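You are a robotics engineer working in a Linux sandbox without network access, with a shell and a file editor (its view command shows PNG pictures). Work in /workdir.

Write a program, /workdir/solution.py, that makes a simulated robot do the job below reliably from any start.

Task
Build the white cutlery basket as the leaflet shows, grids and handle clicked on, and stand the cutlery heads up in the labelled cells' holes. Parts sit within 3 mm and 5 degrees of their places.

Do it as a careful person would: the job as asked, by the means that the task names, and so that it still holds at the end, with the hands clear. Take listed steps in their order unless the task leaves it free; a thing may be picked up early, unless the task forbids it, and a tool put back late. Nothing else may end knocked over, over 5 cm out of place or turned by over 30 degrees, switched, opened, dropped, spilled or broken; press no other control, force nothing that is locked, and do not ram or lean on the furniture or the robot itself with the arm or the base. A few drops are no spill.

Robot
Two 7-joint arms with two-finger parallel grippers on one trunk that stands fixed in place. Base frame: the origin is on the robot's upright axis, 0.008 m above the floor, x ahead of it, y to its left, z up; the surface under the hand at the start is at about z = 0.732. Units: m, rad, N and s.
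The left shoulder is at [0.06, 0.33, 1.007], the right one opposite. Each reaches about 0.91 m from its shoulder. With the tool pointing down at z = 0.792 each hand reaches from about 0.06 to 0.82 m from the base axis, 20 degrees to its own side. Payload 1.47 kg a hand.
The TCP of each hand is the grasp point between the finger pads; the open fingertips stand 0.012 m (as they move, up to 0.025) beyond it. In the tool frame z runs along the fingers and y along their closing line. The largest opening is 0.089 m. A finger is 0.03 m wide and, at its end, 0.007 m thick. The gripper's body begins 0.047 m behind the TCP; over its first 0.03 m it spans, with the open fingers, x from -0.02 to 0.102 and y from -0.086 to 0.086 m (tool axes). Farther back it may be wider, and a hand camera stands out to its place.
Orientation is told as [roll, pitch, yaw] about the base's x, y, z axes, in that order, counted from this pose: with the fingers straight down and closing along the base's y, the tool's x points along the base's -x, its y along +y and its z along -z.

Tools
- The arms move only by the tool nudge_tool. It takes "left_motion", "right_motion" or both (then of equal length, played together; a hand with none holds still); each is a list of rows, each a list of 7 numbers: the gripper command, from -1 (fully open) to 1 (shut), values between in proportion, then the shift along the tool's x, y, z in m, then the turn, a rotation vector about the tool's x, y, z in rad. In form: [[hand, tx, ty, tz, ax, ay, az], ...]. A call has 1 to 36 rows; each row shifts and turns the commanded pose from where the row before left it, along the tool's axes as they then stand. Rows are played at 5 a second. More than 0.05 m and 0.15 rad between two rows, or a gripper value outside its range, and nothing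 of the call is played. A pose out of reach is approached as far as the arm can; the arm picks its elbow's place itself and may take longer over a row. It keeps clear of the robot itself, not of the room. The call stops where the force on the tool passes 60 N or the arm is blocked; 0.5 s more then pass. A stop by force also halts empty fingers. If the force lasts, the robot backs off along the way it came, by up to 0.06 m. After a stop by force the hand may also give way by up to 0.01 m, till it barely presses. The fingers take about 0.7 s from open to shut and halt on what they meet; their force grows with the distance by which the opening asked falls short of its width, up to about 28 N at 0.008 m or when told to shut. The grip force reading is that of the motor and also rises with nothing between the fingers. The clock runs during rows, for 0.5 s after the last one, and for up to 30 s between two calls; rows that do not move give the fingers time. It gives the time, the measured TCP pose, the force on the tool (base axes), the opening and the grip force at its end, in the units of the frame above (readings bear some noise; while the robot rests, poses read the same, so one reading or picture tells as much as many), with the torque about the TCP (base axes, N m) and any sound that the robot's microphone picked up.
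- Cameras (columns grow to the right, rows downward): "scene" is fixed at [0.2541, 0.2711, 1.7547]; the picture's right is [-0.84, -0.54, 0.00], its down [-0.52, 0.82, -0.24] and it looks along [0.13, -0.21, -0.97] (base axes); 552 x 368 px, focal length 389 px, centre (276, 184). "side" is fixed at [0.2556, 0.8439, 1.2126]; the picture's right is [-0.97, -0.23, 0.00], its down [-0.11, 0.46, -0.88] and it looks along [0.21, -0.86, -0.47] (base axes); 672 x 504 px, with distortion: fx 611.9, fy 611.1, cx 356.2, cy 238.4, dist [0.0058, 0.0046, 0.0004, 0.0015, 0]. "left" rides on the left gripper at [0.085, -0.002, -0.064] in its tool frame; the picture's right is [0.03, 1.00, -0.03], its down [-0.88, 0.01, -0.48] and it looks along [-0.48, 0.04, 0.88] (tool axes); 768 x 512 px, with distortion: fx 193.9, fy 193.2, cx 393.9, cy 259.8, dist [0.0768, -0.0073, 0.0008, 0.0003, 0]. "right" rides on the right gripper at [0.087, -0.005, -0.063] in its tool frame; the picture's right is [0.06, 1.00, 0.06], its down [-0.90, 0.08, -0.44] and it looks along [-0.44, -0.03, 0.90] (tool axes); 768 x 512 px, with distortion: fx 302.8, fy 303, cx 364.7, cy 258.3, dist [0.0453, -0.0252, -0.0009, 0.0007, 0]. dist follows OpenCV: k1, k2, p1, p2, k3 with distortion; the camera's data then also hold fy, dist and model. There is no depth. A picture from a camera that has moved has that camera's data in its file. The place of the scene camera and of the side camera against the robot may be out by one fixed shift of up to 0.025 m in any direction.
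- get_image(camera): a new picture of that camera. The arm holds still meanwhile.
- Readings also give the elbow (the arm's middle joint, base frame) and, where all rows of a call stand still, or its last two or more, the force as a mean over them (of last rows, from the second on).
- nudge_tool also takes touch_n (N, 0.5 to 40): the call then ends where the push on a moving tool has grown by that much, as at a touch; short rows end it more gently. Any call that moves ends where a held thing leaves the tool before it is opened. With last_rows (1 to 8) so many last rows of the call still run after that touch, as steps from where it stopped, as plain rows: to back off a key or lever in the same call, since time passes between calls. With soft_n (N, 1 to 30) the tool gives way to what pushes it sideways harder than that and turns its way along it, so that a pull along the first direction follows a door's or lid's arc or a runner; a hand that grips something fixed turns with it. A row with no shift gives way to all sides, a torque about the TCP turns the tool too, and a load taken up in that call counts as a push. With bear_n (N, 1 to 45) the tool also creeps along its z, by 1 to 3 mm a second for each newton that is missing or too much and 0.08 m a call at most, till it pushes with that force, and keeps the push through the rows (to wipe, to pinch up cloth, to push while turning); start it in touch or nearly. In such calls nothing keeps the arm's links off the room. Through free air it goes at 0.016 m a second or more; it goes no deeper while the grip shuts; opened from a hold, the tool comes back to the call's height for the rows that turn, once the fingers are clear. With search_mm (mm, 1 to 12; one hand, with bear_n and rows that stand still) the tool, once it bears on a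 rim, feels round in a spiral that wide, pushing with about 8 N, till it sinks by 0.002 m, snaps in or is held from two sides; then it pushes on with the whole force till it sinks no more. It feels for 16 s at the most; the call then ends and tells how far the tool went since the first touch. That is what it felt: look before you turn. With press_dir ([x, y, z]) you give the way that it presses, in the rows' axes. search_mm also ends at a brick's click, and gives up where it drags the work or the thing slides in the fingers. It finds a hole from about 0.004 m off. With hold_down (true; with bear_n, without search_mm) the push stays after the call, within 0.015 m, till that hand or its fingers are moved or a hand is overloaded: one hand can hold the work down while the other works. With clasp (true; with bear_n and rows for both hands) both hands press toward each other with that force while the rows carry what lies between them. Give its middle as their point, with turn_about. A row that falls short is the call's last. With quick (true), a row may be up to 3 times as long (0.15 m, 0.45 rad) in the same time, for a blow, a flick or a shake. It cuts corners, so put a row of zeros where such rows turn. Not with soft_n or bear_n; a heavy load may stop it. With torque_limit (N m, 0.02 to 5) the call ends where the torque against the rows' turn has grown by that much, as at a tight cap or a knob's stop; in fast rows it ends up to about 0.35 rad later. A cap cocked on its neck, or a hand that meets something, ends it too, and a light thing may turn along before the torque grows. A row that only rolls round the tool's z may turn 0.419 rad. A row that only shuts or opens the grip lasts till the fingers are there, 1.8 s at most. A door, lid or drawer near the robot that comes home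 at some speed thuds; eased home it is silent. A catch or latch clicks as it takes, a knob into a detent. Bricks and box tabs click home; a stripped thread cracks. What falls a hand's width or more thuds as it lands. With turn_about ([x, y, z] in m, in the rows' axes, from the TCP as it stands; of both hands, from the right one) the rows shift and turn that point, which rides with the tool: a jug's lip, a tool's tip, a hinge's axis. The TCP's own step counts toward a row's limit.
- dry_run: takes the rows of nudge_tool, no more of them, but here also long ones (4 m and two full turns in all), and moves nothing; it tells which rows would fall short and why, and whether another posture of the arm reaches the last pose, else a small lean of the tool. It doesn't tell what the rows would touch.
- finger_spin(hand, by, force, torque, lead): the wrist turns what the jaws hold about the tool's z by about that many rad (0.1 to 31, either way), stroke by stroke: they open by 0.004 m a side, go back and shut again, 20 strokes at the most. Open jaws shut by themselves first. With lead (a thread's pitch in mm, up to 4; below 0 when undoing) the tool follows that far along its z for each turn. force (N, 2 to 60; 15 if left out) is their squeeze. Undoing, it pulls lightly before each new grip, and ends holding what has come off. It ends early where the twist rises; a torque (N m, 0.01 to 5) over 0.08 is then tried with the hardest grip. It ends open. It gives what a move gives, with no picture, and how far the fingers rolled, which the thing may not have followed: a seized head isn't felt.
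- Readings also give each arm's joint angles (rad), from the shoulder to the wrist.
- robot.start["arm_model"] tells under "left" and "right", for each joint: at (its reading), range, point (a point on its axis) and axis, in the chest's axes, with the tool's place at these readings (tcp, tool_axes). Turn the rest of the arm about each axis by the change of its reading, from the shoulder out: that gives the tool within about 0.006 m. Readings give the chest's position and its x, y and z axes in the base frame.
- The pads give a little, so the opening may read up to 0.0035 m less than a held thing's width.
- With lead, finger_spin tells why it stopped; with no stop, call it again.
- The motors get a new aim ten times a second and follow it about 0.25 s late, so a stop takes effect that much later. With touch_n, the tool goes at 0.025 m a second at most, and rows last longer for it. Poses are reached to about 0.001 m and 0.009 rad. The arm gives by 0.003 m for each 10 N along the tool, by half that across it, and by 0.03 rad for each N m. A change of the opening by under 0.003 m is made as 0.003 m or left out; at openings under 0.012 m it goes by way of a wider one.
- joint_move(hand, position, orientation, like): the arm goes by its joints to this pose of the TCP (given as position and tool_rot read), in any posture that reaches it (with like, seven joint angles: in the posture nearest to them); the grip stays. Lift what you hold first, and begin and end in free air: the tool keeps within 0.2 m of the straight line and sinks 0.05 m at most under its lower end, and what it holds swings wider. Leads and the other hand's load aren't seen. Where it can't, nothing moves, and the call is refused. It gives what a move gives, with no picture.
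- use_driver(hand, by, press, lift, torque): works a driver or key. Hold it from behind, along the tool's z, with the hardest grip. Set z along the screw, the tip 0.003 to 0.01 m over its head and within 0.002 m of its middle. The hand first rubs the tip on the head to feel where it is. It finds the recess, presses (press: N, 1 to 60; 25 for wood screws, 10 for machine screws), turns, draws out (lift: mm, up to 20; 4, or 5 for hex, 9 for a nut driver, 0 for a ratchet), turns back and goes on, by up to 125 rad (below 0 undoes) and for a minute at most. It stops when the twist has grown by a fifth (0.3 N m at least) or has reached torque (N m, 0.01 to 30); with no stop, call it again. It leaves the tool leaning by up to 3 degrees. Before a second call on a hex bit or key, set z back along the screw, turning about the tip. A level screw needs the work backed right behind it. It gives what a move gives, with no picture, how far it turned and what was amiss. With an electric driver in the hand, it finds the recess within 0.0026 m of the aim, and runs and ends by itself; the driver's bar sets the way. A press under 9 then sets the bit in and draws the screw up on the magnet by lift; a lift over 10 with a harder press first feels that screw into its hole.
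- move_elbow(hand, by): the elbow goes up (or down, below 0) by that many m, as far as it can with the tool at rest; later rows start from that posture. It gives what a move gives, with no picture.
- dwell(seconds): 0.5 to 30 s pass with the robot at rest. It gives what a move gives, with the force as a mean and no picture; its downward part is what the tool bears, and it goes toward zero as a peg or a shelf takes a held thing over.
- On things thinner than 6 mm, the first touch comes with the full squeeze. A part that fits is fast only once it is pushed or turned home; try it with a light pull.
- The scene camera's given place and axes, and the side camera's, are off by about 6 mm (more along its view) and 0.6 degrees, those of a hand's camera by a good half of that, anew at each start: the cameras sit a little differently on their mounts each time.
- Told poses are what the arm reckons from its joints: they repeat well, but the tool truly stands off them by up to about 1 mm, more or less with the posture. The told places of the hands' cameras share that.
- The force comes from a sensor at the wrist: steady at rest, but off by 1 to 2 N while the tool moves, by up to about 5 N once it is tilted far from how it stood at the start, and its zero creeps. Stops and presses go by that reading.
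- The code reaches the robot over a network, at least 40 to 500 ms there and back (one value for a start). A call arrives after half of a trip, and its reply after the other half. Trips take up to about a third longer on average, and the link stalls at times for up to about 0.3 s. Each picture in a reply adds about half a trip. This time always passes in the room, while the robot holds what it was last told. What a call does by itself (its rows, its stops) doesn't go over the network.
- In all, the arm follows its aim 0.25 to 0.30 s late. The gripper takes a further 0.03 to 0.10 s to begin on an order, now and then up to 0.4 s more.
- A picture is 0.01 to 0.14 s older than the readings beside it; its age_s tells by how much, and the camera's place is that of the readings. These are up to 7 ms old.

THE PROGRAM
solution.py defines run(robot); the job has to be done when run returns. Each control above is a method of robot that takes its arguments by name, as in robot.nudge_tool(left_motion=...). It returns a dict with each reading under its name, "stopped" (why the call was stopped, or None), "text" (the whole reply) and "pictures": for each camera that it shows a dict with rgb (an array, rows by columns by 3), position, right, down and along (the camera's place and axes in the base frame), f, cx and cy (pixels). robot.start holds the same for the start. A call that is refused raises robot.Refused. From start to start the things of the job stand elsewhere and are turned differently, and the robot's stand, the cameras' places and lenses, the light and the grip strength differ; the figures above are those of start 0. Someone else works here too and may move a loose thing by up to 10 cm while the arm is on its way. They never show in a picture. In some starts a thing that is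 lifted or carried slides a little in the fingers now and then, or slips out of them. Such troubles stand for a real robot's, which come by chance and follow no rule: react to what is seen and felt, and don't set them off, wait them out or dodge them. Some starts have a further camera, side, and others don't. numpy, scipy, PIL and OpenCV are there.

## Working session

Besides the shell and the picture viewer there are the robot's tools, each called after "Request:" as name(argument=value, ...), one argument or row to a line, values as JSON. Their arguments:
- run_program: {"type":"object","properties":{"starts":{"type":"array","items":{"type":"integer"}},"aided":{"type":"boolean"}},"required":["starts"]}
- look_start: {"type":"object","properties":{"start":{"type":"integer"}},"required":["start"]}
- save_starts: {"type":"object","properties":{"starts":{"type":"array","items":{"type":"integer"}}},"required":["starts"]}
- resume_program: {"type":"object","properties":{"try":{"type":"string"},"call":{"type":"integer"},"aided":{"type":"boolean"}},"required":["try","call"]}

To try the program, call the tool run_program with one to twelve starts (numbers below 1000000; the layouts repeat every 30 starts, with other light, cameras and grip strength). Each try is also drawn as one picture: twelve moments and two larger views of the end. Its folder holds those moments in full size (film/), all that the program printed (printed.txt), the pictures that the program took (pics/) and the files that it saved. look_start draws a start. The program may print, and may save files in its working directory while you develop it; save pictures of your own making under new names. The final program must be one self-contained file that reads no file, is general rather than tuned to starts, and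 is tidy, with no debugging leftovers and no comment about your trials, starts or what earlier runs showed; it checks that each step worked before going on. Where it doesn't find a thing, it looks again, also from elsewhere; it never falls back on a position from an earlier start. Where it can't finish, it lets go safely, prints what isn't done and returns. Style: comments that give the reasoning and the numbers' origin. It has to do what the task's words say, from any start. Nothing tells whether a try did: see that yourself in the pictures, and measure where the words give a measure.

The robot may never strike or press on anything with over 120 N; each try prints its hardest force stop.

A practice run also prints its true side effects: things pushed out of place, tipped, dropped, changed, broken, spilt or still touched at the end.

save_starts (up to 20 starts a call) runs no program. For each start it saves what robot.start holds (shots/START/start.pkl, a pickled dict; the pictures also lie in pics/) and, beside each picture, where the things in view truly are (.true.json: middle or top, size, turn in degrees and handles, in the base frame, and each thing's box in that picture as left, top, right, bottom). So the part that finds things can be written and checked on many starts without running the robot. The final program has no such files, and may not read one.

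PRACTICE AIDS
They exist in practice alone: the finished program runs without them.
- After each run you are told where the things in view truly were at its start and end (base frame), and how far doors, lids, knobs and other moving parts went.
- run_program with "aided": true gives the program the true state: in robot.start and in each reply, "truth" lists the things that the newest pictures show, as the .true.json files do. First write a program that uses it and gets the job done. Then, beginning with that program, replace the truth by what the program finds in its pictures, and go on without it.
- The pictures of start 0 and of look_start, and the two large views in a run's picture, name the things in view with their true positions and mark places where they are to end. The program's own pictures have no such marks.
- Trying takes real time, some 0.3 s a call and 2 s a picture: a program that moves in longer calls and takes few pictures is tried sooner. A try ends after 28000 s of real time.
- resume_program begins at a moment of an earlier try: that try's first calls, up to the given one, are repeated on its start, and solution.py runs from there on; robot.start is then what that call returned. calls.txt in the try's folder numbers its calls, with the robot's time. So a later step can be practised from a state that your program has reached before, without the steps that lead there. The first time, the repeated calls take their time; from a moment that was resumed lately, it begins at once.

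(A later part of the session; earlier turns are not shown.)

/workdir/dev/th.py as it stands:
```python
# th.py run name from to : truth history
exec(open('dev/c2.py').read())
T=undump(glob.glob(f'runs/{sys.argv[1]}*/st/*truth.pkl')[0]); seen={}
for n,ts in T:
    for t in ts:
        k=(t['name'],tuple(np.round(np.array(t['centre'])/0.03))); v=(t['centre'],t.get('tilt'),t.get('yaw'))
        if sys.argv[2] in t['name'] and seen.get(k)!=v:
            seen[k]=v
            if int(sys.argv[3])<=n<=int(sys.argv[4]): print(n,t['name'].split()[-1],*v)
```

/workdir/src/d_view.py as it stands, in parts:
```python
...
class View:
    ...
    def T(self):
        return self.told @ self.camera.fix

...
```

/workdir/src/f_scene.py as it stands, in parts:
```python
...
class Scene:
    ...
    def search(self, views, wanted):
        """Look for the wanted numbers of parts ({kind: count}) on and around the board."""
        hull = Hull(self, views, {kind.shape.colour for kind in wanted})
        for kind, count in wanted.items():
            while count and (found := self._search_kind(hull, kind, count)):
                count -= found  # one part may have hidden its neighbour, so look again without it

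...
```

```bash
cd /workdir && cat src/j_fit.py
```

```text
# ----------------------------------------------------------------------------------------------
# Taking one part to its place
# ----------------------------------------------------------------------------------------------

SEATED = 0.002  # a part counts as home within this height of its seat; the task allows 3 mm
# After a miss, a part is tried this many times its play to the side.
DITHERS = [(0, 0), (0, 0), (0, 1), (0, -1), (1, 0), (-1, 0), (1, 1), (-1, -1), (1, -1), (-1, 1)]


class Transfer:
    """Carries out a plan. One hand works, and the other one's camera watches from the side."""

    def __init__(self, rig, plan):
        self.rig, self.scene, (self.arm, self.grip, self.pick, self.put) = rig, rig.scene, plan
        self.part, self.kind = self.pick.part, self.pick.part.kind
        self.watcher, self.post, self.arm.heard_snap = rig.other(self.arm), None, False

    @property
    def goal(self):
        return self.scene.basket @ self.put.goal.place

    @property
    def height(self):
        return self.part.T[2, 3] - self.goal[2, 3]

    def post_watcher(self):
        """Have the other camera look at the goal, out of the working arm's way."""
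        if self.post and apart(self.watcher.tool, self.post.T)[0] < 0.005:
            return
        stances = [Stance(self.arm.tool, self.arm.joints, 0), self.pick.stance, self.put.stance]
        hand, hover = hand_shape(self.grip.width), raised(self.goal, self.put.goal.mouth + HOVER)
        bodies = [(hand, raised(stance.T, up)) for stance in stances for up in (-0.03, 0.03)]
        bodies.append((hand, raised(self.goal @ self.grip.T, self.put.height)))
        space = Space(self.scene, self.scene.bodies() + bodies + self.part.bodies(hover),
                      [(self.arm, stance.joints) for stance in stances])
        points = apply(hover, self.kind.shape.skin)
        points = points[points[:, 2] < points[:, 2].min() + 0.02][::3]
        self.post = self.rig.vantage(self.watcher, points, 1.0 if self.watcher is self.rig.right else -1.0, 0.85, 0.2,
                                     space, self.scene.bodies(self.part) + [(hand, self.put.stance.T)])
        try:
            if not self.post:
                raise Trouble("no place to watch from")
            self.rig.travel(self.watcher, self.post, has_right_of_way=False)
        except Trouble:
            self.rig.park(self.watcher)

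    def check_neighbours(self, view):
        """Someone may have put another part where the hand is about to go."""
        for part in self.scene.parts:
            if part is not self.part and not part.seated and norm(part.middle - self.part.middle) < 0.22:
                _, counts = fit_pose(part.kind.shape, part.T, [view], self.scene.bodies(part), (4, 2.5),
                                     [0.002] * 3 + [0.03] * 3, pose(part.kind.middle))
                if counts[0, 1] > 30 and share(counts) < 0.35:
                    self.scene.lose(part)
                    raise Trouble(f"a {part.kind.name} is no longer where it was")

    def check_part(self, views):
        """Refine the part's pose by the pictures so far; if it has stirred, by the last one alone.

        Pictures from along the hand's way tell little about height and tilt, so those are kept.
        """
        level = inv(self.part.T) @ pose(self.part.middle)
        for own, reaches, slide, enough in ((views, (4, 2, 1.5), MM, 0.4), (views[-1:], (8, 4, 2, 1.5), 0.003, FOUND)):
            T, counts = fit_pose(self.kind.shape, self.part.T, own, self.scene.bodies(self.part), reaches,
                                 (slide, slide, 0.0001, 0.001, 0.001, 20 * slide), level)
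            if counts[-1, 1] < 15 or share(counts[-1]) > enough:
                self.part.T, views[:] = self.scene.settled(self.kind, T), own
                return
        raise Trouble(f"the {self.kind.name} is no longer where it was")

    def fetch(self):
        """Come down to the part in stages, looking again at each, then grip it and lift it clear."""
        arm, part, pick, views = self.arm, self.part, self.pick, []
        self.rig.make_room(arm, pick.stance, part.T @ pick.twin @ self.grip.T, pick.opening)
        self.rig.travel_over(arm, pick.stance)
        self.post_watcher()
        arm.set_gap(pick.opening)
        for standoff in (STANDOFF, 0, 0):
            views.append(self.rig.picture(arm))
            self.check_part(views)
            T = pose(standoff * pick.way) @ part.T @ pick.twin @ self.grip.T
            if apart(T, arm.aim)[0] > 0.01:
                self.check_neighbours(views[-1])
            if apart(T, arm.aim)[0] > 0.6 * MM and not arm.feel(T) and apart(T, arm.tool)[0] > 2 * MM:
                raise Trouble(f"the hand met something on its way to the {self.kind.name}")
        arm.set_gap(0)
        if abs(arm.gap - self.grip.width) > 0.0025:
            raise Trouble(f"the fingers shut to {arm.gap / MM:.1f} mm, which is not the {self.kind.name}")
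        arm.part, arm.held, arm.width = part, inv(self.grip.T), self.grip.width
        if not arm.feel(raised(arm.aim, 0.025), force=15):
            raise Trouble(f"the {self.kind.name} did not come free")

    def gauge(self):
        """Measure the part against the basket in both cameras, so that their own errors cancel."""
        def fit(start):
            T, counts = fit_pose(self.kind.shape, self.part.T @ pads @ start @ inv(pads), views, others,
                                 (5, 2.5, 1.5, 1), (0.003, 0.001, 0.003, 0.01, 0.1, 0.01), pads)
            return T, share(counts)

        views, others = [self.rig.picture(arm) for arm in self.rig.arms], self.scene.bodies(self.part)
        self.scene.follow(views)
        # Between flat pads a part can only slide along them and turn about the closing line.
        pads = inv(self.arm.held) @ shift(z=fingertip(self.grip.width) - 0.007)
        T, quality = fit(np.eye(4))
        if quality < 0.75:
            slides = itertools.product((0, 0.008, -0.008), (0, 0.008), (0, 0.15, -0.15, 0.35, -0.35, 0.6, -0.6))
            T, quality = max((fit(shift(x, 0, z) @ turn(EY, angle)) for x, z, angle in slides), key=lambda fit: fit[1])
        if quality < 0.5:
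            raise Trouble(f"the {self.kind.name} is not to be seen in the fingers")
        self.part.T, self.arm.held = T, inv(self.arm.tool) @ T

    def steer(self, T):
        """Bring the part to T. If the arm ends farther from its aim than it should, the rest is added on."""
        arm = self.arm
        for _ in range(2):
            if not arm.feel(T @ inv(arm.held)):
                raise Trouble(f"the {self.kind.name} met something over its place")
            if apart(arm.aim, arm.tool)[0] < 1.3 * MM:
                return
            arm.aim = arm.tool

    def align(self, aside):
        """Hold the part just over the mouth of its place, measuring till little is left to correct."""
        for _ in range(4):
            self.gauge()
            T = raised(self.goal, self.put.goal.mouth + 0.004)
            miss = self.kind.offset(self.part.T, raised(T, self.part.T[2, 3] - T[2, 3]))
            if self.kind.offset(self.arm.held, inv(self.grip.T)) > 0.006:
                self.replan([self.put.goal])
            self.steer(aside @ T)
            if miss < 1.5 * self.kind.play:
                return

    def replan(self, goals):
        """Plan the rest of the way for the part as it sits in the fingers now."""
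        self.grip = self.grip._replace(T=inv(self.arm.held))
        space = Space(self.scene, self.scene.bodies(self.part))
        put = next(filter(None, (plan_put(space, self.arm, goal, self.grip) for goal in goals)), None)
        if not put:
            raise Trouble(f"the {self.kind.name} has slid too far in the fingers")
        self.put = put[1]

    def bring(self):
        self.rig.travel_over(self.arm, self.put.stance)
        self.post_watcher()
        if not self.arm.feel(self.put.stance.T):
            self.arm.move(raised(self.arm.aim, 0.015), speed=0.03)

    def lower(self, height, force, speed):
        return self.arm.feel(raised(self.arm.aim, height - self.height), force=force, speed=speed)

    def insert(self):
        """Feel the part into its place and let go. True if it was felt or heard to go home."""
        arm, goal = self.arm, self.put.goal
        self.bring()
        for dither in DITHERS:
            aside = shift(*np.array(dither) * self.kind.play)
            self.align(aside)
            free = arm.force
            if goal.entry:
                arm.feel(*(aside @ self.scene.basket @ T @ inv(arm.held) for T in goal.entry), force=7, speed=0.02)
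            self.lower(max(goal.fall - 0.004, self.put.height), 3, 0.012)
            if self.height < goal.fall + MM:
                break
            arm.move(raised(arm.tool, goal.mouth + 0.005 - self.height), speed=0.03)
        else:
            self.scene.sure = False
            raise Trouble(f"the {self.kind.name} did not go in")
        home = False
        if self.put.height > 0:
            self.lower(self.put.height, 4, 0.025)
        elif self.kind.snaps:
            self.lower(0, 3, 0.02)
            home = arm.press(arm.held[:3, 3], self.goal[2, 3] - 0.003, free)
        else:
            home = not self.lower(-0.003, 4, 0.02) and abs(self.height) < SEATED
        self.let_go()
        return home

    def deliver(self):
        """Insert the part, starting afresh after a mishap as long as it is still in the hand."""
        for _ in range(2):
            try:
                return self.insert()
            except Trouble:
                if not self.arm.part or not self.scene.sure:
                    raise
                self.arm.feel(raised(self.arm.tool, 0.02), force=10)
        return self.insert()

    def set_down(self):
        self.bring()
        self.lower(-0.02, 2.5, 0.008)
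        self.let_go()

    def give_back(self):
        """Free the hand after a mishap: a part that it still holds is laid on the board."""
        arm = self.arm
        for rest in self.kind.rests:
            with contextlib.suppress(Trouble):
                if arm.part:
                    self.replan(lay_bys(self.scene, self.part, rest))
                    self.set_down()
        with contextlib.suppress(Trouble):
            if arm.part:
                arm.feel(raised(arm.aim, -0.015 - self.rig.height(arm, arm.aim)), force=3, speed=0.012)
                self.let_go()
        arm.set_gap(arm.asked_gap or max(arm.gap + 0.006, self.put.opening))
        if self.rig.height(arm, arm.tool) < TRAVEL_HEIGHT:
            arm.feel(arm.tool @ shift(z=-STANDOFF), force=10)

    def let_go(self):
        arm = self.arm
        arm.part = None
        arm.move(arm.tool)  # takes any push off the part first
        arm.set_gap(self.put.opening)
        if not arm.feel(pose(STANDOFF * self.put.way) @ arm.aim, force=6):
            raise Trouble(f"the hand caught on the {self.kind.name}")
```

```bash
cd /workdir && awk '$1>=280 && $1<=325' runs/048_start334/trace.txt | cut -c1-210; echo ...; awk '$1>=402 && $1<=480' runs/048_start334/trace.txt | cut -c1-210
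```

```text
280 496s  press 3.9[-2.  1.  6.] 3.5[-2.  1.  8.] 2.8[-4.  1. 10.]* 2.8[-0. -0.  1.]*
283 503s  let_go [-0.15 -0.15 -0.16] r[0.5 0.4 0.2] F[ 0.2  0.1 -0.1] gap61.7 
283 503s  insert [-0.15 -0.15 -0.16] r[0.5 0.4 0.2] F[ 0.2  0.1 -0.1] gap61.7 True
285 503s  reg 89:99/80:146 [-0.23 -0.12  0.38] [ 0.1  0.2 -0.1] [-0.1 -0.2 -0.3]
285 503s locate grid [ 0.2 -0.7  0.4] [-0.9 -0.6 -0.2] 87:150/87:137 ('true', 0, 0) cpu 0.23
285 503s PLAN handle left cost 0.63 at [ 40.  268.2  -0.1] tilt0 yaw21 open 39.39 to [32.8  0.  46.8] tilt0 yaw11 h 0.0 cpu 0.39
294 519s  post True [ -81. -129.  197.] cpu 0.2
302 531s fetched gap 11.5/11.4 t 94:114 [-0.1  0.8 -0. ]; t 93:110 [-0.2  0.3 -0.1]; t 93:90 [-0.1  0.  -0.2];
308 546s  reg 70:283/91:362 [ 1.04  1.18 -0.23] [ 0.2 -0.2  0.2] [-0.2  0.2 -0. ]
308 546s gauge [-1.26 -1.48 58.71] r[0.  0.1 0.1] F[ 0.3  0.2 -0.5] gap11.5 slid [0.1 0.6 1.1] [-0.1  0.  -0.1] 85:84/89:138 1 cpu 0.24
309 548s  steer [ 0.1   0.19 49.41] r[0.  0.1 0.1] F[ 0.4  0.2 -0.3] gap11.5 
310 552s  lower [ 0.18 -0.07 24.01] r[0.  0.2 0.1] F[ 0.2 -0.1 -0.7] gap11.5 False
313 554s  reg 81:276/90:380 [-0.05 -0.11 -0.1 ] [ 0.2 -0.1  0.2] [-0.2  0.1 -0.1]
313 554s gauge [ 0.2   0.01 51.4 ] r[-0.   0.1  0.1] F[ 0.6  0.2 -0.4] gap11.5 slid [0.  0.4 0.9] [-0.1 -0.  -0.1] 87:84/95:132 1 cpu 0.24
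314 557s  steer [-0.1   0.07 50.3 ] r[-0.   0.1  0.1] F[ 0.4  0.2 -0.7] gap11.5 
315 560s  lower [-0.19 -0.05 24.  ] r[-0.   0.2  0.1] F[ 0.   0.1 -0.3] gap11.5 False
318 563s  reg 74:323/90:380 [ 0.    0.   -0.06] [ 0.2 -0.1  0.2] [-0.2  0.1 -0.2]
318 563s gauge [ 0.23 -0.24 51.34] r[0.  0.1 0.1] F[ 0.3  0.  -0.6] gap11.5 slid [-0.   0.5  1.2] [-0.1 -0.  -0. ] 88:84/95:133 1 cpu 0.25
319 565s  steer [ 0.62  1.72 50.34] r[0.  0.1 0.1] F[ 0.5 -0.1 -0.5] gap11.5 
320 569s  lower [ 0.09  0.67 24.85] r[-0.1  0.2  0.1] F[ 0.4 -0.1 -0.2] gap11.5 False
323 571s  reg 77:330/89:381 [-0.2  -0.22 -0.07] [0.4 0.1 0.3] [-0.4 -0.1 -0.2]
323 571s gauge [ 0.44  1.64 51.06] r[0.1 0.1 0. ] F[ 0.4  0.  -0.5] gap11.5 slid [0.1 0.4 1.3] [-0.1  0.   0. ] 87:84/95:132 1 cpu 0.24
324 574s  steer [-0.32 -1.67 49.86] r[0.1 0.1 0. ] F[ 0.2  0.1 -0.5] gap11.5 
325 577s  lower [-0.24 -1.42 25.46] r[ 0.1  0.2 -0.1] F[0.2 0.3 0.2] gap11.5 False
...
402 708s REFUSED joint_move right  [ 0.93  0.9  -0.02  0.79 -0.68  1.49  0.92] [0.59 0.12 0.99]
422 736s  reg 93:360/93:358/95:391/95:340/94:323/95:289/94:287/95:375 [-0.2  -0.44 -0.08] [0.3 0.7 0.1] [0.4 0.7 0.2]
447 772s search 4 {'handle': 1} -> 12 cpu 1.73
447 772s PLAN handle left cost 0.63 at [-123.     0.2    0.2] tilt0 yaw-78 open 39.39 to [32.8  0.  46.8] tilt0 yaw-169 h 0.0 cpu 0.3
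447 772s  park right
460 795s  post True [ 11. 148. 197.] cpu 0.25
468 808s fetched gap 11.5/11.4 t 91:76 [ 0.3  0.1 -0. ]; b 94:81 ; r 94:82 ; t 93:76 [-0.4 -0.2 -0. ]; b 94:83 ; r 94:83 ; t 92:58 [-0.3  0.  -0. ];
478 828s  reg 90:218/88:381 [-0.35 -0.03  0.18] [ 0.4  0.4 -0.3] [-0.4 -0.4  0.1]
478 828s gauge [-0.75  0.08 60.29] r[0.4 0.3 0.1] F[ 0.7  0.2 -0.4] gap11.5 slid [-0.7 -0.3 -0.7] [0.2 0.5 0. ] 72:24/91:106 1 cpu 0.24
479 831s  steer [ 0.33  0.24 49.73] r[-0.  -0.1  0.1] F[ 0.6  0.  -0.2] gap11.5 
480 835s  lower [-0.1   0.12 14.83] r[-0.  -0.1  0.1] F[ 0.5  0.  -0.3] gap11.5 True
```

```bash
cd /workdir && awk '$1>=495 && $1<=535' runs/048_start322/trace.txt | cut -c1-210; echo ...; awk '$1>=640 && $1<=700' runs/048_start322/trace.txt | cut -c1-210
```

```text
503 923s  post True [ -47. -145.  197.] cpu 0.3
511 937s fetched gap 11.5/11.4 t 93:101 [ 0.4 -0.7 -0. ]; t 93:101 [ 0.2 -0.1 -0. ]; t 95:114 [ 0.  -0.2 -0. ];
520 956s  reg 91:310/86:376 [0.07 0.08 0.03] [ 0.4  0.4 -0.4] [-0.5 -0.4  0.4]
520 956s gauge [-0.07 -0.76 59.31] r[ 0.  -0.3  0.1] F[ 0.1 -0.2 -0.2] gap11.3 slid [-0.6  0.   0.1] [-0.1  0.1 -0.2] 72:63/92:141 1 cpu 0.27
521 959s  steer [ 0.72  0.16 49.51] r[ 0.  -0.3  0.1] F[ 0.1 -0.2  0.1] gap11.3 
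522 963s  lower [ 0.31  0.13 25.31] r[ 0.  -0.1  0. ] F[ 0.  -0.2  0.1] gap11.3 False
525 965s  reg 90:359/86:376 [ 0.02  0.07 -0.03] [ 0.4  0.4 -0.4] [-0.5 -0.4  0.4]
525 965s gauge [ 0.53  0.02 50.72] r[ 0.1 -0.2  0.1] F[0.3 0.  0. ] gap11.3 slid [-0.7 -0.2  0.1] [-0.1  0.2 -0.2] 82:63/89:135 1 cpu 0.22
526 968s  steer [ 0.14 -0.1  49.62] r[ 0.1 -0.1  0.1] F[ 0.2 -0.3  0.2] gap11.3 
527 972s  lower [ 0.18 -0.4  25.22] r[ 0.1 -0.1  0. ] F[-0.1  0.1  0.1] gap11.3 False
530 974s  reg 89:376/87:376 [ 0.03 -0.02 -0.01] [ 0.4  0.4 -0.4] [-0.4 -0.4  0.4]
530 974s gauge [ 0.91 -0.43 50.69] r[ 0.1 -0.2  0.1] F[ 0.1 -0.2  0. ] gap11.3 slid [-0.6  0.1  0.2] [-0.1  0.2 -0.2] 83:63/87:136 1 cpu 0.23
531 977s  steer [-0.37  1.51 49.59] r[ 0.1 -0.2  0.1] F[-0.1 -0.1  0. ] gap11.3 
532 980s  lower [ 0.06  1.27 26.29] r[ 0.1 -0.2  0. ] F[ 0.1 -0.3  0.9] gap11.3 False
535 983s  reg 90:311/84:393 [-0.02 -0.04 -0.01] [ 0.4  0.4 -0.4] [-0.5 -0.4  0.4]
535 983s gauge [-0.01  1.23 50.5 ] r[ 0.1 -0.1  0.1] F[ 0.1 -0.4  0.3] gap11.3 slid [-0.8  0.2  0.5] [-0.   0.2 -0.2] 79:63/89:136 1 cpu 0.22
...
640 1156s search 4 {'handle': 1} -> 12 cpu 1.59
640 1156s PLAN handle left cost 0.0 at [-93.3  38.1   0.2] tilt2 yaw-52 open 39.36 to [32.7  0.  46.6] tilt0 yaw172 h 0.0 cpu 0.11
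647 1170s  post True [ 66.  99. 225.] cpu 0.23
654 1181s fetched gap 11.3/11.4 t 89:102 [-0.3 -0.  -0. ]; t 89:102 [-0.  -0.1 -0. ]; b 89:42 ; t 90:114 [-0.  -0.1 -0. ];
665 1202s  reg 91:344/86:329 [-0.25  0.45  0.18] [ 0.2  0.1 -0.4] [-0.3 -0.2  0.2]
665 1202s gauge [ 0.18  1.06 59.43] r[ 0.7  0.1 -0.2] F[ 0.4 -0.3  0.2] gap11.3 slid [ 0.7 -0.2 -0.5] [-0.1 -0.6  0. ] 79:63/92:128 1 cpu 0.24
666 1205s  steer [ 0.54  0.04 48.83] r[-0.1 -0.1 -0.2] F[ 0.6 -0.3  0.1] gap11.3 
667 1210s  lower [ 0.3   0.31 15.03] r[-0.1 -0.1 -0.2] F[ 0.4 -0.5 -0.1] gap11.3 True
668 1212s  lower [-0.21  0.35  1.83] r[-0.1 -0.1 -0.2] F[ 0.2 -0.3  1.1] gap11.3 False
672 1219s !! nudge_tool {'heard': 'snap'}
673 1220s  press 4.6[-1.  1.  5.] 4.5[-1.  1.  9.] 4.2[-1.  1. 13.] 3.6[-1.  0. 16.]* 3.7[-1. -0.  0.]*
676 1227s  let_go [-0.72  0.56  0.73] r[ 0.   0.2 -0.2] F[ 0.4 -0.3  0.2] gap21.1 
676 1227s  insert [-0.72  0.56  0.73] r[ 0.   0.2 -0.2] F[ 0.4 -0.3  0.2] gap21.1 True
678 1227s  reg 88:344/86:319 [ 0.06 -0.23  0.04] [ 0.3  0.2 -0.3] [-0.3 -0.2  0.3]
678 1227s locate handle [0.1 0.  0.1] [ 0.1 -0.3  0. ] 76:90/90:82 ('true', 0, 0) cpu 0.36
678 1227s PLAN fork right cost 0.0 at [-142.1 -275.1   17.8] tilt90 yaw172 open 27.16 to [  0.  104.7   3.7] tilt0 yaw172 h 39.0 cpu 1.77
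678 1227s  park left
696 1263s  post True [  96. -153.  266.] cpu 0.3
```

```bash
cd /workdir && grep -l "handle did not go in" runs/*/trace.txt runs/*/printed.txt; python3 - <<'E'
import glob,re
for f in sorted(glob.glob('runs/0[34]*/trace.txt')):
    L=open(f).read().split('\n'); on=False; out=[]
    for l in L:
        if 'PLAN' in l:
            on='PLAN handle' in l
            if on: out.append('| '+l.split()[4]+' '+' '.join(re.findall(r'yaw-?\d+',l)))
        elif on and ' lower ' in l:
            v=re.search(r'\[(.*?)\]',l).group(1).split(); out.append('%.0f'%float(v[2]))
    if out: print(f[5:-10],*out)
E
```

```text
runs/029_start13/trace.txt
runs/033_start14/trace.txt
runs/048_start322/trace.txt
runs/048_start334/trace.txt
runs/029_start13/printed.txt
runs/048_start322/printed.txt
runs/048_start334/printed.txt
032_start10 | left yaw26 yaw175 17 3
032_start17 | left yaw-86 yaw1 16 3
032_start19 | left yaw173 yaw-174 26 15 2
032_start4 | left yaw21 yaw11 27 16 2
032_start5 | left yaw-110 yaw173 16 2
032_start8 | left yaw92 yaw176 16 3
033_start14 | left yaw-161 yaw-170 25 25 25 26 27 24 27 25 27 26 26 25 15 1
033_start20 | left yaw69 yaw6 17 2
033_start22 | left yaw50 yaw-8 16 3
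033_start23 | left yaw-19 yaw-175 16 2
033_start26 | left yaw-88 yaw-170 15 3
033_start6 | left yaw62 yaw0 27 17 3
035_start1 | left yaw59 yaw7 16 2
035_start15 | left yaw-72 yaw-5 15 3
035_start28 | left yaw-23 yaw5 16 2
035_start29 | left yaw24 yaw2 17 3
035_start44 | left yaw18 yaw10 16 2
038_start304 | left yaw21 yaw11 16 2
038_start309 | left yaw-30 yaw-169 16 2
038_start314 | left yaw19 yaw10 25 26 26 27 27 16 3
038_start320 | left yaw69 yaw6 17 3
038_start325 | left yaw-17 yaw174 -0 | left yaw174 yaw-6 17 5
042_start302 | left yaw23 yaw-179 26 26 26 27 27 16 2
042_start305 | left yaw70 yaw-7 16 3 | right yaw-8 yaw-7 52
042_start311 | left yaw-28 yaw-175 17 3
042_start313 | left yaw-45 yaw177 16 2
042_start317 | left yaw94 yaw1 16 3
042_start324 | left yaw66 yaw-170 15 3
043_start300 | left yaw-40 yaw-2 14 2
043_start303 | left yaw-86 yaw-175 16 2
043_start305 | left yaw70 yaw-7 16 2
043_start306 | left yaw62 yaw0 15 1
043_start307 | left yaw-44 yaw-4 24 14 1
043_start308 | left yaw91 yaw176 15 1
044_start310 | left yaw26 yaw175 15 1
044_start312 | left yaw61 yaw4 24 14 1
044_start315 | left yaw-73 yaw-5 14 2
044_start316 | left yaw-3 yaw-11 14 1
044_start318 | left yaw-99 yaw166 15 2
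044_start319 | left yaw-7 yaw6 15 1
045_start321 | left yaw-53 yaw175 15 2
045_start322 | left yaw-130 yaw172 24 15 1
045_start323 | left yaw-19 yaw6 15 2
045_start326 | left yaw-88 yaw-170 25 14 1
045_start327 | left yaw-43 yaw-179 | left yaw-167 yaw-179 15 5
045_start328 | left yaw-23 yaw5 15 1
045_start329 | left yaw24 yaw-178 15 1
048_start322 | left yaw-130 yaw-8 25 25 26 26 26 26 26 26 27 27 | left yaw-52 yaw172 15 2
048_start331 | left yaw59 yaw7 15 2
048_start334 | left yaw21 yaw11 24 24 25 25 26 25 26 26 27 25 -0 | left yaw-78 yaw-169 15 1
048_start339 | left yaw-30 yaw-169 16 1
```

```bash
cd /workdir && python3 dev/th.py 048_start334 'teal handle' 280 500 | cut -c1-160 | head -50; python3 dev/th.py 048_start322 'teal handle' 480 700 | cut -c1-160 | awk 'NR%3==1' | head -30; grep -n "handle" src/c_shapes.py
```

```text
302 handle [0.69, 0.311, 0.822] 0 -69.0
303 handle [0.65, 0.311, 0.912] 0 -69.0
304 handle [0.586, 0.106, 0.912] 0 -79.0
306 handle [0.735, 0.045, 0.903] 0 -79.0
309 handle [0.736, 0.047, 0.894] 0 -79.0
310 handle [0.736, 0.047, 0.869] 0 -79.0
311 handle [0.736, 0.047, 0.896] 0 -79.0
314 handle [0.736, 0.047, 0.895] 0 -79.0
315 handle [0.736, 0.047, 0.868] 0 -79.0
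316 handle [0.736, 0.047, 0.896] 0 -79.0
319 handle [0.736, 0.049, 0.895] 0 -79.0
320 handle [0.736, 0.048, 0.869] 0 -79.0
324 handle [0.736, 0.045, 0.894] 0 -79.0
325 handle [0.736, 0.045, 0.87] 0 -79.0
326 handle [0.736, 0.045, 0.895] 0 -79.0
329 handle [0.737, 0.047, 0.894] 0 -79.0
330 handle [0.737, 0.047, 0.87] 0 -79.0
331 handle [0.737, 0.046, 0.895] 0 -79.0
334 handle [0.733, 0.046, 0.895] 0 -79.0
335 handle [0.734, 0.046, 0.87] 0 -79.0
336 handle [0.734, 0.046, 0.896] 0 -79.0
337 handle [0.734, 0.046, 0.895] 0 -79.0
339 handle [0.738, 0.048, 0.895] 0 -79.0
340 handle [0.738, 0.048, 0.871] 0 -79.0
344 handle [0.734, 0.045, 0.894] 0 -79.0
346 handle [0.734, 0.045, 0.895] 0 -79.0
349 handle [0.737, 0.044, 0.894] 0 -79.0
350 handle [0.738, 0.044, 0.872] 0 -79.0
351 handle [0.739, 0.044, 0.895] 0 -79.0
352 handle [0.738, 0.044, 0.895] 0 -79.0
353 handle [0.739, 0.044, 0.895] 0 -79.0
354 handle [0.734, 0.048, 0.894] 0 -79.0
358 handle [0.735, 0.048, 0.869] 0 -79.0
359 handle [0.735, 0.048, 0.895] 0 -79.0
360 handle [0.635, 0.088, 1.022] 0 -79.0
361 handle [0.623, 0.102, 0.986] 25 -111.0
362 handle [0.612, 0.106, 0.965] 43 -151.0
363 handle [0.594, 0.097, 0.951] 49 150.0
364 handle [0.567, 0.084, 0.937] 42 94.0
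365 handle [0.534, 0.073, 0.923] 24 52.0
366 handle [0.503, 0.067, 0.912] 0 11.0
367 handle [0.502, 0.066, 0.913] 0 11.0
368 handle [0.583, 0.016, 0.821] 0 11.0
369 handle [0.583, 0.016, 0.797] 0 11.0
468 handle [0.583, 0.017, 0.823] 0 11.0
469 handle [0.583, 0.017, 0.912] 0 11.0
470 handle [0.591, 0.06, 0.919] 13 1.0
471 handle [0.593, 0.089, 0.93] 21 -15.0
472 handle [0.599, 0.1, 0.947] 23 -37.0
473 handle [0.613, 0.098, 0.976] 15 -59.0
511 handle [0.58, 0.286, 0.823] 0 140.0
514 handle [0.452, 0.194, 0.913] 1 -159.0
517 handle [0.396, 0.111, 0.912] 0 -98.0
522 handle [0.526, 0.022, 0.869] 0 -98.0
528 handle [0.526, 0.022, 0.895] 0 -98.0
533 handle [0.526, 0.023, 0.895] 0 -98.0
538 handle [0.526, 0.02, 0.895] 0 -98.0
543 handle [0.527, 0.021, 0.895] 0 -98.0
547 handle [0.524, 0.022, 0.87] 0 -98.0
552 handle [0.527, 0.023, 0.87] 0 -98.0
557 handle [0.524, 0.021, 0.87] 0 -98.0
565 handle [0.527, 0.02, 0.871] 0 -98.0
570 handle [0.524, 0.024, 0.871] 0 -98.0
573 handle [0.412, 0.075, 0.918] 0 -134.0
654 handle [0.407, 0.076, 0.823] 2 -141.0
657 handle [0.419, 0.073, 0.915] 1 -67.0
660 handle [0.439, 0.072, 0.914] 1 45.0
666 handle [0.525, 0.022, 0.893] 0 82.0
669 handle [0.526, 0.021, 0.846] 0 82.0
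673 handle [0.526, 0.022, 0.845] 0 82.0
305:def handle_kind(scale):
310:    kind = Kind("handle", shape, 89.4, RIM[2] - PLUG + GRID_TOP - HANDLE_SEAT, 20, 1.8, snaps=True)
321:ROD_REACH = 0.03  # how far a level hand goes forward to a handle in its hole
325:    """A round handle, a flat neck and a head with this outline and thickness at its edge."""
343:    # A level hand reaches farther. It comes down in front of the 16 mm of handle that stand out of the grid.
353:    return [divider_kind(scale), grid_kind(scale), handle_kind(scale),
```

```bash
cd /workdir && cat dev/rs.sh; sed -n 255,356p src/c_shapes.py; cat > solution.py <<'E'
import numpy as np
def run(robot):
    s=robot.start; p0=np.array(s['left_position']); f0=np.array(s['left_ft_force']); m0=np.array(s['left_moment'])
    from scipy.spatial.transform import Rotation as R
    A=R.from_euler('xyz',s['left_tool_rot']).as_matrix()@np.diag([-1,1,-1.]); d=A.T@[0,0,-0.0008]
    for i in range(12):
        r=robot.nudge_tool(left_motion=[[1,*d,0,0,0]]+3*[[1,0,0,0,0,0,0]])
        F=np.array(r['left_ft_force'])-f0
        print(((np.array(r['left_position'])-p0)*1000).round(1),F.round(1),(np.array(r['left_moment'])-m0).round(3),r['left_tool_rot'],r.get('heard'))
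        if F[2]>18: break
E
```

```text
# rs.sh run call count : build a solution that resumes a job
(cat src/*.py dev/spy.py dev/e13.py; echo "JOB='$(ls /workdir/runs/$1*/st/$2_job.pkl)'; COUNT=${3:-12}") > solution.py; tail -1 solution.py
# Upright grips are best; leaning ones reach farther. The pads stay flat on the part either way.
LEANS = np.radians([0, 12, -12, 24, -24, 36, -36, 48, -48, 58, -58, 68, -68])


def divider_kind(scale):
    kind = Kind("divider", Shape(scale, "grey").box((0, 0, 38.2), (45, 4, 76.4)), 38.2, RIM[2] - FLOOR, 63, 1.1)
    kind.twins += [T @ about(kind.middle, turn(EY, np.pi)) for T in kind.twins]
    for lean in LEANS:
        past = 9 * np.cos(2 * lean).clip(0.4)
        kind.grips += kind.pinch((0, 0, 76.4 - 9), past, EY, rot(EY * lean) @ -EZ, 4, abs(lean))
    # Lying flat, it is taken by two edges, with the fingers' lowest corner 0.7 mm over the top.
    for (closing, width, z, cost), down, lean in itertools.product(
            ((EX, 45, 64, 2), (EX, 45, 42, 2.5), (EZ, 76.4, 38.2, 3)), (EY, -EY), LEANS[:9]):
        approach, along = (rot(closing * lean) @ way for way in (down, np.cross(down, closing) * np.sign(lean)))
        tips = EZ * z + 1.3 * down - 15 / scale * along
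        kind.grips += kind.pinch(tips, 0, closing, approach, width, cost + 2 * abs(lean))
    kind.finishes = kind.pushes(76.4, on_corner=True)
    kind.rests = [rot(EX * np.pi / 2), rot(EX * -np.pi / 2), kind.laid]
    return kind


def grid_kind(scale):
    shape = Shape(scale, "teal").box((0, 0, (PLUG + GRID_TOP) / 2), (51.6, 83.5, GRID_TOP - PLUG))
    shape.box((0, 0, PLUG / 2), (45, 78, PLUG))
    for side in (-1, 1):
        shape.oval((0, side * HOLE_Y, GRID_TOP), (14.5, 14.5, 0), EZ, DARK_INSIDE)
        shape.oval((0, side * HOLE_Y, 0), (14.5, 14.5, 0), -EZ, DARK_INSIDE)
    kind = Kind("grid", shape, (PLUG + GRID_TOP) / 2, GRID_TOP - PLUG, 3.2, 1.1, snaps=True)
    # The plug has 0.3 mm of room a side, less than the arm can keep to. So one corner dips in 2 mm
    # clear of the walls and slides up to them, and only then is the grid levelled.
    dipped = about(np.array([-22.5, 39, 0]) * shape.unit, turn((-0.06, -0.1, 0), 1))
    kind.entry = [pose(np.array(place) * MM) @ dipped for place in ((2, -2, 13), (2, -2, 3), (-1.3, 0, 3))]
    kind.entry += [pose(np.array(place) * MM) for place in ((-1.3, 0.3, 3), (0, 0, 3))]
    kind.finishes = kind.pushes(GRID_TOP, on_corner=True)
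    for lean, y in itertools.product(LEANS, (0, 12, -12, 24, -24)):
        # The plate is as wide as the rim, so the fingers' lowest corner ends 1.5 mm over its underside.
        tips = (0, y + 15 * np.sin(lean) * np.cos(lean), PLUG + 1.5 + 15 * abs(np.sin(lean)) / scale)
        kind.grips += kind.pinch(tips, 0, EX, rot(EX * lean) @ -EZ, 51.6, 1.5 * abs(lean) + abs(y) / 40)
        if abs(lean) < 0.3:  # on the table, right beside the board, only its top 5 mm can be had
            kind.grips += kind.pinch(tips, -5, EX, rot(EX * lean) @ -EZ, 51.6, 3 + 5 * abs(lean) + abs(y) / 40)
    # A grid that has fallen on its face or its side is righted in two steps, by way of standing on end.
    kind.rests += [rot(EX * np.pi / 2), rot(EX * -np.pi / 2), rot(EX * np.pi), FLAT, FLAT.T]
    for lean, side in itertools.product(LEANS[:11], (-1, 1)):
        tips = (0, 8 * side, GRID_TOP - 2 - 15 * abs(np.sin(lean)) / scale)
        kind.grips += kind.pinch(tips, 0, EX, rot(EX * lean) @ EZ, 51.6, 4 + abs(lean))
        tips = (13 * side, 0, GRID_TOP / 2)
        kind.grips += kind.pinch(tips, 0, EZ, rot(EZ * lean) @ EX * -side, GRID_TOP, 4 + abs(lean))
    return kind


def handle_kind(scale):
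    shape = Shape(scale, "teal").box((0, 0, 89.4), (11.4, 98, 18), 3.5)
    legs = (-SOCKET[1], SOCKET[1])
    for y in legs:
        shape.box((0, y, 44), (7.2, 7.2, 88), 3.6).end((0, y, 0), 4.5, -EZ)
    kind = Kind("handle", shape, 89.4, RIM[2] - PLUG + GRID_TOP - HANDLE_SEAT, 20, 1.8, snaps=True)
    # Lying flat or far off, it is taken by a leg, with the fingers' corner 3.2 mm past its axis.
    for y, side, (z, lean) in itertools.product(legs, (-1, 1), ((73, 0), (72, 0.25), (71, 0.5), (68, 0.8), (40, 0))):
        approach, along = (np.array([side, 1, 1]) * (rot(EY * lean) @ way) for way in (EX, EZ))
        kind.grips += kind.pinch((3.2 * side, y, z) - 15 * along, 0, EY, approach, 7.2, 3 + abs(lean - 0.25))
    for lean in LEANS:
        kind.grips += kind.pinch((0, 0, 89.4), 11, EX, rot(EX * lean) @ -EZ, 11.4, abs(lean))
    kind.finishes, kind.rests = kind.pushes(98.4, on_corner=False), [FLAT, FLAT.T, kind.laid]
    return kind


ROD_REACH = 0.03  # how far a level hand goes forward to a handle in its hole


def cutlery_kind(scale, name, colour, outline, edge):
    """A round handle, a flat neck and a head with this outline and thickness at its edge."""
    shape = Shape(scale, colour).box((0, 0, ROD / 2), (11.2, 11.2, ROD), 5.6)
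    shape.end((0, 0, 0), 7, -EZ).end((0, 0, ROD), 7, EZ)
    head, (_, start), (half, end) = Shape(scale), outline[0], np.max(outline, axis=0)
    head.box((0, 0, (ROD + start) / 2), (2, 5.4, start - ROD)).plate([(2.7, ROD + 2), (2.7, start)], 2)
    head.box((0, 0, (start + end) / 2), (4, 2 * half, end - start)).plate(outline, edge)
    top = RIM[2] - PLUG + GRID_TOP - FLOOR
    kind = Kind(name, shape, ROD / 2, top, top - 12, 2.0, head=head)
    # At 68 mm the fingers just clear the rack's upper rail.
    for z, past, lean, roll in itertools.product((68, 50), (9, 4.5), (0, 0.12, -0.12, 0.24, -0.24),
                                                 (0, 0.2, -0.2, 0.4, -0.4, 0.7, -0.7)):
        for axes in (rot(EZ * roll), rot(EZ * (roll + np.pi))):
            kind.grips += kind.pinch((0, 0, z), past, axes @ EY, axes @ rot(EY * lean) @ EX, 11.2,
                                     abs(68 - z) / 12 + (9 - past) / 5 + abs(lean) + abs(roll))
    # Once it stands in its hole, fingers that shut on the head's faces turn it square.
    for gap, y, z, lean in itertools.product((44, 32, 22), (0, -7), (0, 9), [*LEANS, 0.52, -0.52, 1.4, -1.4]):
        kind.finishes += kind.pinch((0, y, (start + end) / 2 + z), 8, EX, rot(EX * lean) @ -EZ, gap,
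                                    abs(lean) + (44 - gap - y + 2 * z) / 25)
    # A level hand reaches farther. It comes down in front of the 16 mm of handle that stand out of the grid.
    kind.finishes += kind.pinch((0, 0, top + 17), 9 - ROD_REACH / MM, EY, EX, 28, 12)
    kind.finishes = [grip._replace(releases=[grip.width]) for grip in kind.finishes]
    return kind


def kit(scale):
    def bowl(start, width, length):
        return [(width / 2 * np.sin(a), start + length / 2 * (1 - np.cos(a))) for a in np.linspace(0.2, np.pi, 16)]

    return [divider_kind(scale), grid_kind(scale), handle_kind(scale),
            cutlery_kind(scale, "fork", "blue", [(2.7, 130.5), (10.8, 141), (10.8, 150), (9.7, 184.5)], 2),
            cutlery_kind(scale, "spoon", "red", bowl(128, 34.4, 53), 1),
            cutlery_kind(scale, "teaspoon", "yellow", bowl(115.5, 23.9, 36), 1)]
```

Request:
resume_program(
  try="048_start334",
  call=310,
  aided=true,
)

```text
start 334: the program ran to its end; ended at 572 s after 12 calls; force stops 0; side effects: cb handle is still touched; picture: runs/049_start334/film.png
truly, at the start (base frame, m): grey divider middle [0.624, 0.245, 0.786], turned -79.0 degrees; grey divider middle [0.632, 0.203, 0.786], turned -79.0 degrees; blue fork middle [0.685, -0.133, 0.765], turned -79.0 degrees; blue fork middle [0.706, -0.24, 0.765], turned -79.0 degrees; red spoon middle [0.711, -0.276, 0.765], turned -79.0 degrees; red spoon middle [0.69, -0.169, 0.765], turned -79.0 degrees; yellow teaspoon middle [0.683, -0.208, 0.765], turned -79.0 degrees; yellow teaspoon middle [0.704, -0.315, 0.765], turned -79.0 degrees; teal grid middle [0.531, 0.24, 0.757], turned 124.0 degrees; teal grid middle [0.517, 0.03, 0.757], turned 67.0 degrees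; teal grid middle [0.622, 0.346, 0.757], turned -73.0 degrees; teal handle middle [0.69, 0.311, 0.797], turned -69.0 degrees; white cutlery basket middle [0.71, 0.042, 0.789], turned -79.0 degrees; cutlery basket board middle [0.666, 0.033, 0.753], turned -79.0 degrees
truly, at the end (base frame, m): grey divider middle [0.695, 0.082, 0.79], turned -79.0 degrees; grey divider middle [0.712, -0.001, 0.79], turned -79.0 degrees; blue fork middle [0.685, -0.133, 0.765], turned -79.0 degrees; blue fork middle [0.706, -0.24, 0.765], turned -79.0 degrees; red spoon middle [0.711, -0.276, 0.765], turned -79.0 degrees; red spoon middle [0.69, -0.169, 0.765], turned -79.0 degrees; yellow teaspoon middle [0.683, -0.208, 0.765], turned -79.0 degrees; yellow teaspoon middle [0.704, -0.315, 0.765], turned -79.0 degrees; teal grid middle [0.72, -0.042, 0.832], turned 101.0 degrees; teal grid middle [0.687, 0.124, 0.832], turned -79.0 degrees; teal grid middle [0.703, 0.041, 0.832], turned -79.0 degrees; teal handle middle [0.736, 0.047, 0.86], turned -79.0 degrees; white cutlery basket middle [0.71, 0.042, 0.789], turned -79.0 degrees; cutlery basket board middle [0.666, 0.033, 0.753], turned -79.0 degrees; basket leaflet middle [0.99, 0.021, 0.869], turned -69.0 degrees
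[0.1 0.1 0.5] [-0.8  0.2  2.4] [0.05 0.04 0.03] [-0.004, -0.63, -1.372] None
[ 0.1  0.2 -0.8] [-0.1  0.   0.2] [ 0.01  0.02 -0.01] [-0.004, -0.628, -1.372] None
[ 0.2  0.1 -1.9] [0.2 0.3 0.2] [-0.02  0.03 -0.02] [-0.004, -0.628, -1.372] None
[ 0.1  0.  -2.9] [0.1 0.2 0.1] [-0.01  0.    0.  ] [-0.004, -0.628, -1.372] None
[ 0.1 -0.1 -2.8] [0.1 0.1 0.2] [0.01 0.01 0.  ] [-0.004, -0.628, -1.372] None
[ 0.2  0.1 -4.3] [0.1 0.2 0.4] [0.04 0.01 0.  ] [-0.004, -0.628, -1.372] None
[-0.2  0.1 -5.1] [0.  0.3 0.5] [ 0.02 -0.01  0.01] [-0.004, -0.628, -1.372] None
[-0.2 -0.2 -6.1] [0.1 0.1 0.6] [0.06 0.   0.02] [-0.004, -0.628, -1.372] None
[-0.2 -0.2 -6. ] [0.1 0.2 0.5] [0.03 0.01 0.  ] [-0.004, -0.628, -1.372] None
[-0.1  0.  -7.3] [0.1 0.3 0.2] [0.   0.   0.01] [-0.004, -0.628, -1.372] None
[ 0.   0.  -8.3] [0.1 0.3 0.5] [0.02 0.01 0.02] [-0.004, -0.628, -1.372] None
[-0.2  0.3 -8.8] [0.1 0.4 0.3] [-0.01  0.01  0.01] [-0.004, -0.628, -1.372] None
```

```bash
cd /workdir && cat > dev/t67.py <<'E'
import glob,re,sys,collections
S=collections.defaultdict(list)
for f in sorted(sum((glob.glob(p+'/trace.txt') for p in sys.argv[1:]),[])):
    L=open(f).read().split('\n'); kind=None; out=[]
    for l in L+['0 0 PLAN end']:
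        if 'PLAN' in l:
            if kind and out: S[kind].append((f[5:-10],n,out))
            kind=l.split()[3]; out=[]; n=l.split()[0]; st=False
        elif ' steer ' in l: st=True
        elif ' lower ' in l and st:
            v=re.search(r'\[(.*?)\]',l).group(1).split(); out.append('%.0f'%float(v[2])); st=False
for k,v in S.items():
    print(k,len(v),dict(collections.Counter(len(o) for _,_,o in v)))
    for f,n,o in v:
        if len(o)>2: print('   ',f,n,*o)
E
python3 dev/t67.py 'runs/04*'
```

```text
teaspoon 60 {1: 60}
divider 58 {1: 58}
grid 88 {1: 86, 4: 1, 2: 1}
    042_start305 116 5 5 5 0
handle 31 {6: 1, 1: 24, 2: 4, 10: 2}
    042_start302 297 26 26 26 27 27 16
    048_start322 493 25 25 26 26 26 26 26 26 27 27
    048_start334 285 24 24 25 25 26 25 26 26 27 25
fork 56 {1: 55, 2: 1}
spoon 56 {1: 56}
```

```bash
cd /workdir && sed -n 128,254p src/c_shapes.py
```

```text
        return np.vstack(points)


WIDEST = 0.0887


def fingertip(gap):
    """How far the fingertips stand beyond the TCP; they swing on an arc (found by touching a top)."""
    return 0.0244 - 2.35 * (gap - 0.018) ** 2


@functools.lru_cache(maxsize=64)
def hand_shape(gap, margin=0.0, with_camera=True):
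    """The gripper in tool axes, as measured in pictures from the other hand; margin in mm."""
    shape, tip, half = Shape(), fingertip(gap) / MM, gap / MM / 2

    def block(*spans):
        shape.box(np.mean(spans, axis=1), np.ptp(spans, axis=1) + 2 * margin)

    for side in (-1, 1):
        block((-15, 15), side * np.array([half, half + 8.5]), (tip - 15, tip))
        block((-15, 15), side * np.array([half, half + 13.5]), (tip - 42, tip - 15))
        block((-15, 15), side * np.array([half - 2, half + 24]), (tip - 60, tip - 42))
        block((-15, 15), side * np.array([half / 2, 55 + 0.74 * half]), (-85, tip - 54))
    block((-30, 30), (-51, 51), (-80, -37))
    block((-58, 38), (-50, 50), (-150, -78))
    block((-45, 45), (-55, 55), (-290, -150))
    if with_camera:
        block((72, 112), (-15, 15), (-100, -60))
        block((38, 80), (-8, 8), (-125, -90))
    return shape


def open_fingertips():
    shape = Shape(colour="black")
    for side in (-1, 1):
        shape.box((0, side * (WIDEST / MM + 9) / 2, 4.2), (30, 9, 16), 2)
    return shape


# The kit's drawing sizes in mm. One common factor, measured on the basket, scales all of them.
# The basket's axes: origin under its middle, y along it, x toward the side with the sockets.
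RIM = np.array([51.6, 255.2, 81.2])
WALL, FLOOR = 3.0, 3.7
SLOT_Y, CELL_Y, HOLE_Y = 42.3, 84.5, 20.6
SOCKET = np.array([32.8, 42.6, 73.2])
HANDLE_SEAT = 46.8
PLUG, GRID_TOP = 6.1, 17.3
ROD = 104.5
BOARD, BOARD_X = np.array([305.8, 745.5, 11.6]), -38.0


def basket_shape(scale):
    shape = Shape(scale)
    width, length, height = RIM
    shape.frame((0, 0, height), (width, length, 0), EZ, BRIGHT_INSIDE)
    shape.frame((0, 0, height), (width - 2 * WALL, length - 2 * WALL, 0), EZ, DARK_INSIDE)
    shape.box((0, 0, FLOOR / 2), (width, length, FLOOR))
    for side in (-1, 1):
        shape.box((side * (width - WALL) / 2, 0, height / 2), (WALL, length, height))
        shape.box((0, side * (length - WALL) / 2, height / 2), (width, WALL, height))
        shape.box(SOCKET * [1, side, 1] - [0, 0, 16], (15, 15, 32))
        shape.oval(SOCKET * [1, side, 1], (15, 15, 0), EZ, BRIGHT_INSIDE)
    return shape


def board_shape(scale):
    """The board's wooden holders, in the basket's axes."""
    shape = Shape(scale)
    for side in (-1, 1):
        shape.box((0, side * 129.5, 9), (76, 35, 18))
        shape.box((67, 271.5 + side * SOCKET[1], 10.5), (20, 20, 21))
    for y in (165.5, 177.7, 208.8, 221):
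        shape.box((-37.5, y, 7.5), (49, 7, 15))
    for x in (-129, -51, -4):
        shape.box((x, -258, 7), (8, 220, 14))
    return shape


# The tool's pose in the part's axes, the fingers' opening on the part and those to let it go, best first.
Grip = collections.namedtuple("Grip", "T width releases cost")

FLAT = rot(EY * -np.pi / 2)


class Kind:
    """One sort of part. Its axes are the basket's when it is fitted; its origin goes in first.

    `mouth` is how far over its seat it first meets the basket, below `guided` the basket guides
    it, and `play` is how far off it may come (all given in mm). `entry` are poses, counted from
    its seat, that it passes on the way in.
    """

    def __init__(self, name, shape, middle, mouth, guided, play, snaps=False, head=None):
        self.name, self.shape, self.snaps, self.head = name, shape, snaps, head
        self.middle = EZ * middle * shape.unit
        self.mouth, self.guided, self.play = mouth * shape.unit, guided * shape.unit, play * MM
        self.whole = copy.copy(shape)
        self.whole.rims = shape.rims + (head.rims if head else [])
        self.twins = [np.eye(4), turn(EZ, np.pi)]
        self.laid = FLAT if head else np.eye(3)
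        self.rests = [self.laid]  # the ways in which it can be put down, best first
        self.grips, self.finishes, self.entry = [], [], []

    def offset(self, A, B):
        """How far the part's farthest point moves between two poses, not counting turns onto itself."""
        skin = self.shape.skin[::7]
        return min(norm(apply(A @ twin, skin) - apply(B, skin)).max() for twin in self.twins)

    def pinch(self, point, past, closing, approach, width, cost):
        """Grips whose fingertips end `past` mm beyond the point, with the camera on either side."""
        width = width * self.shape.unit
        place = np.array(point) * self.shape.unit + approach * (past * MM - fingertip(width))
        releases = width + np.array([0.018, 0.012] if self.head else [0.01])  # a falling head needs room
        return [Grip(pose(place, np.column_stack([np.cross(y, approach), y, approach])), width, releases, cost)
                for y in (closing, -closing)]

    def pushes(self, top, on_corner):
        """Shut fingers on the part's top, with the middle of their ends or with their lowest corner.

        Leaning ones may slide off and tip the basket, so they cost much more.
        """
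        return [Grip(hand_pose(EZ * top * self.shape.unit, 0, lean)
                     @ shift(0.015 * np.sign(lean) * on_corner, 0, -fingertip(0)), 0, [0], 5 * abs(lean))
                for lean in LEANS[:7]]
```

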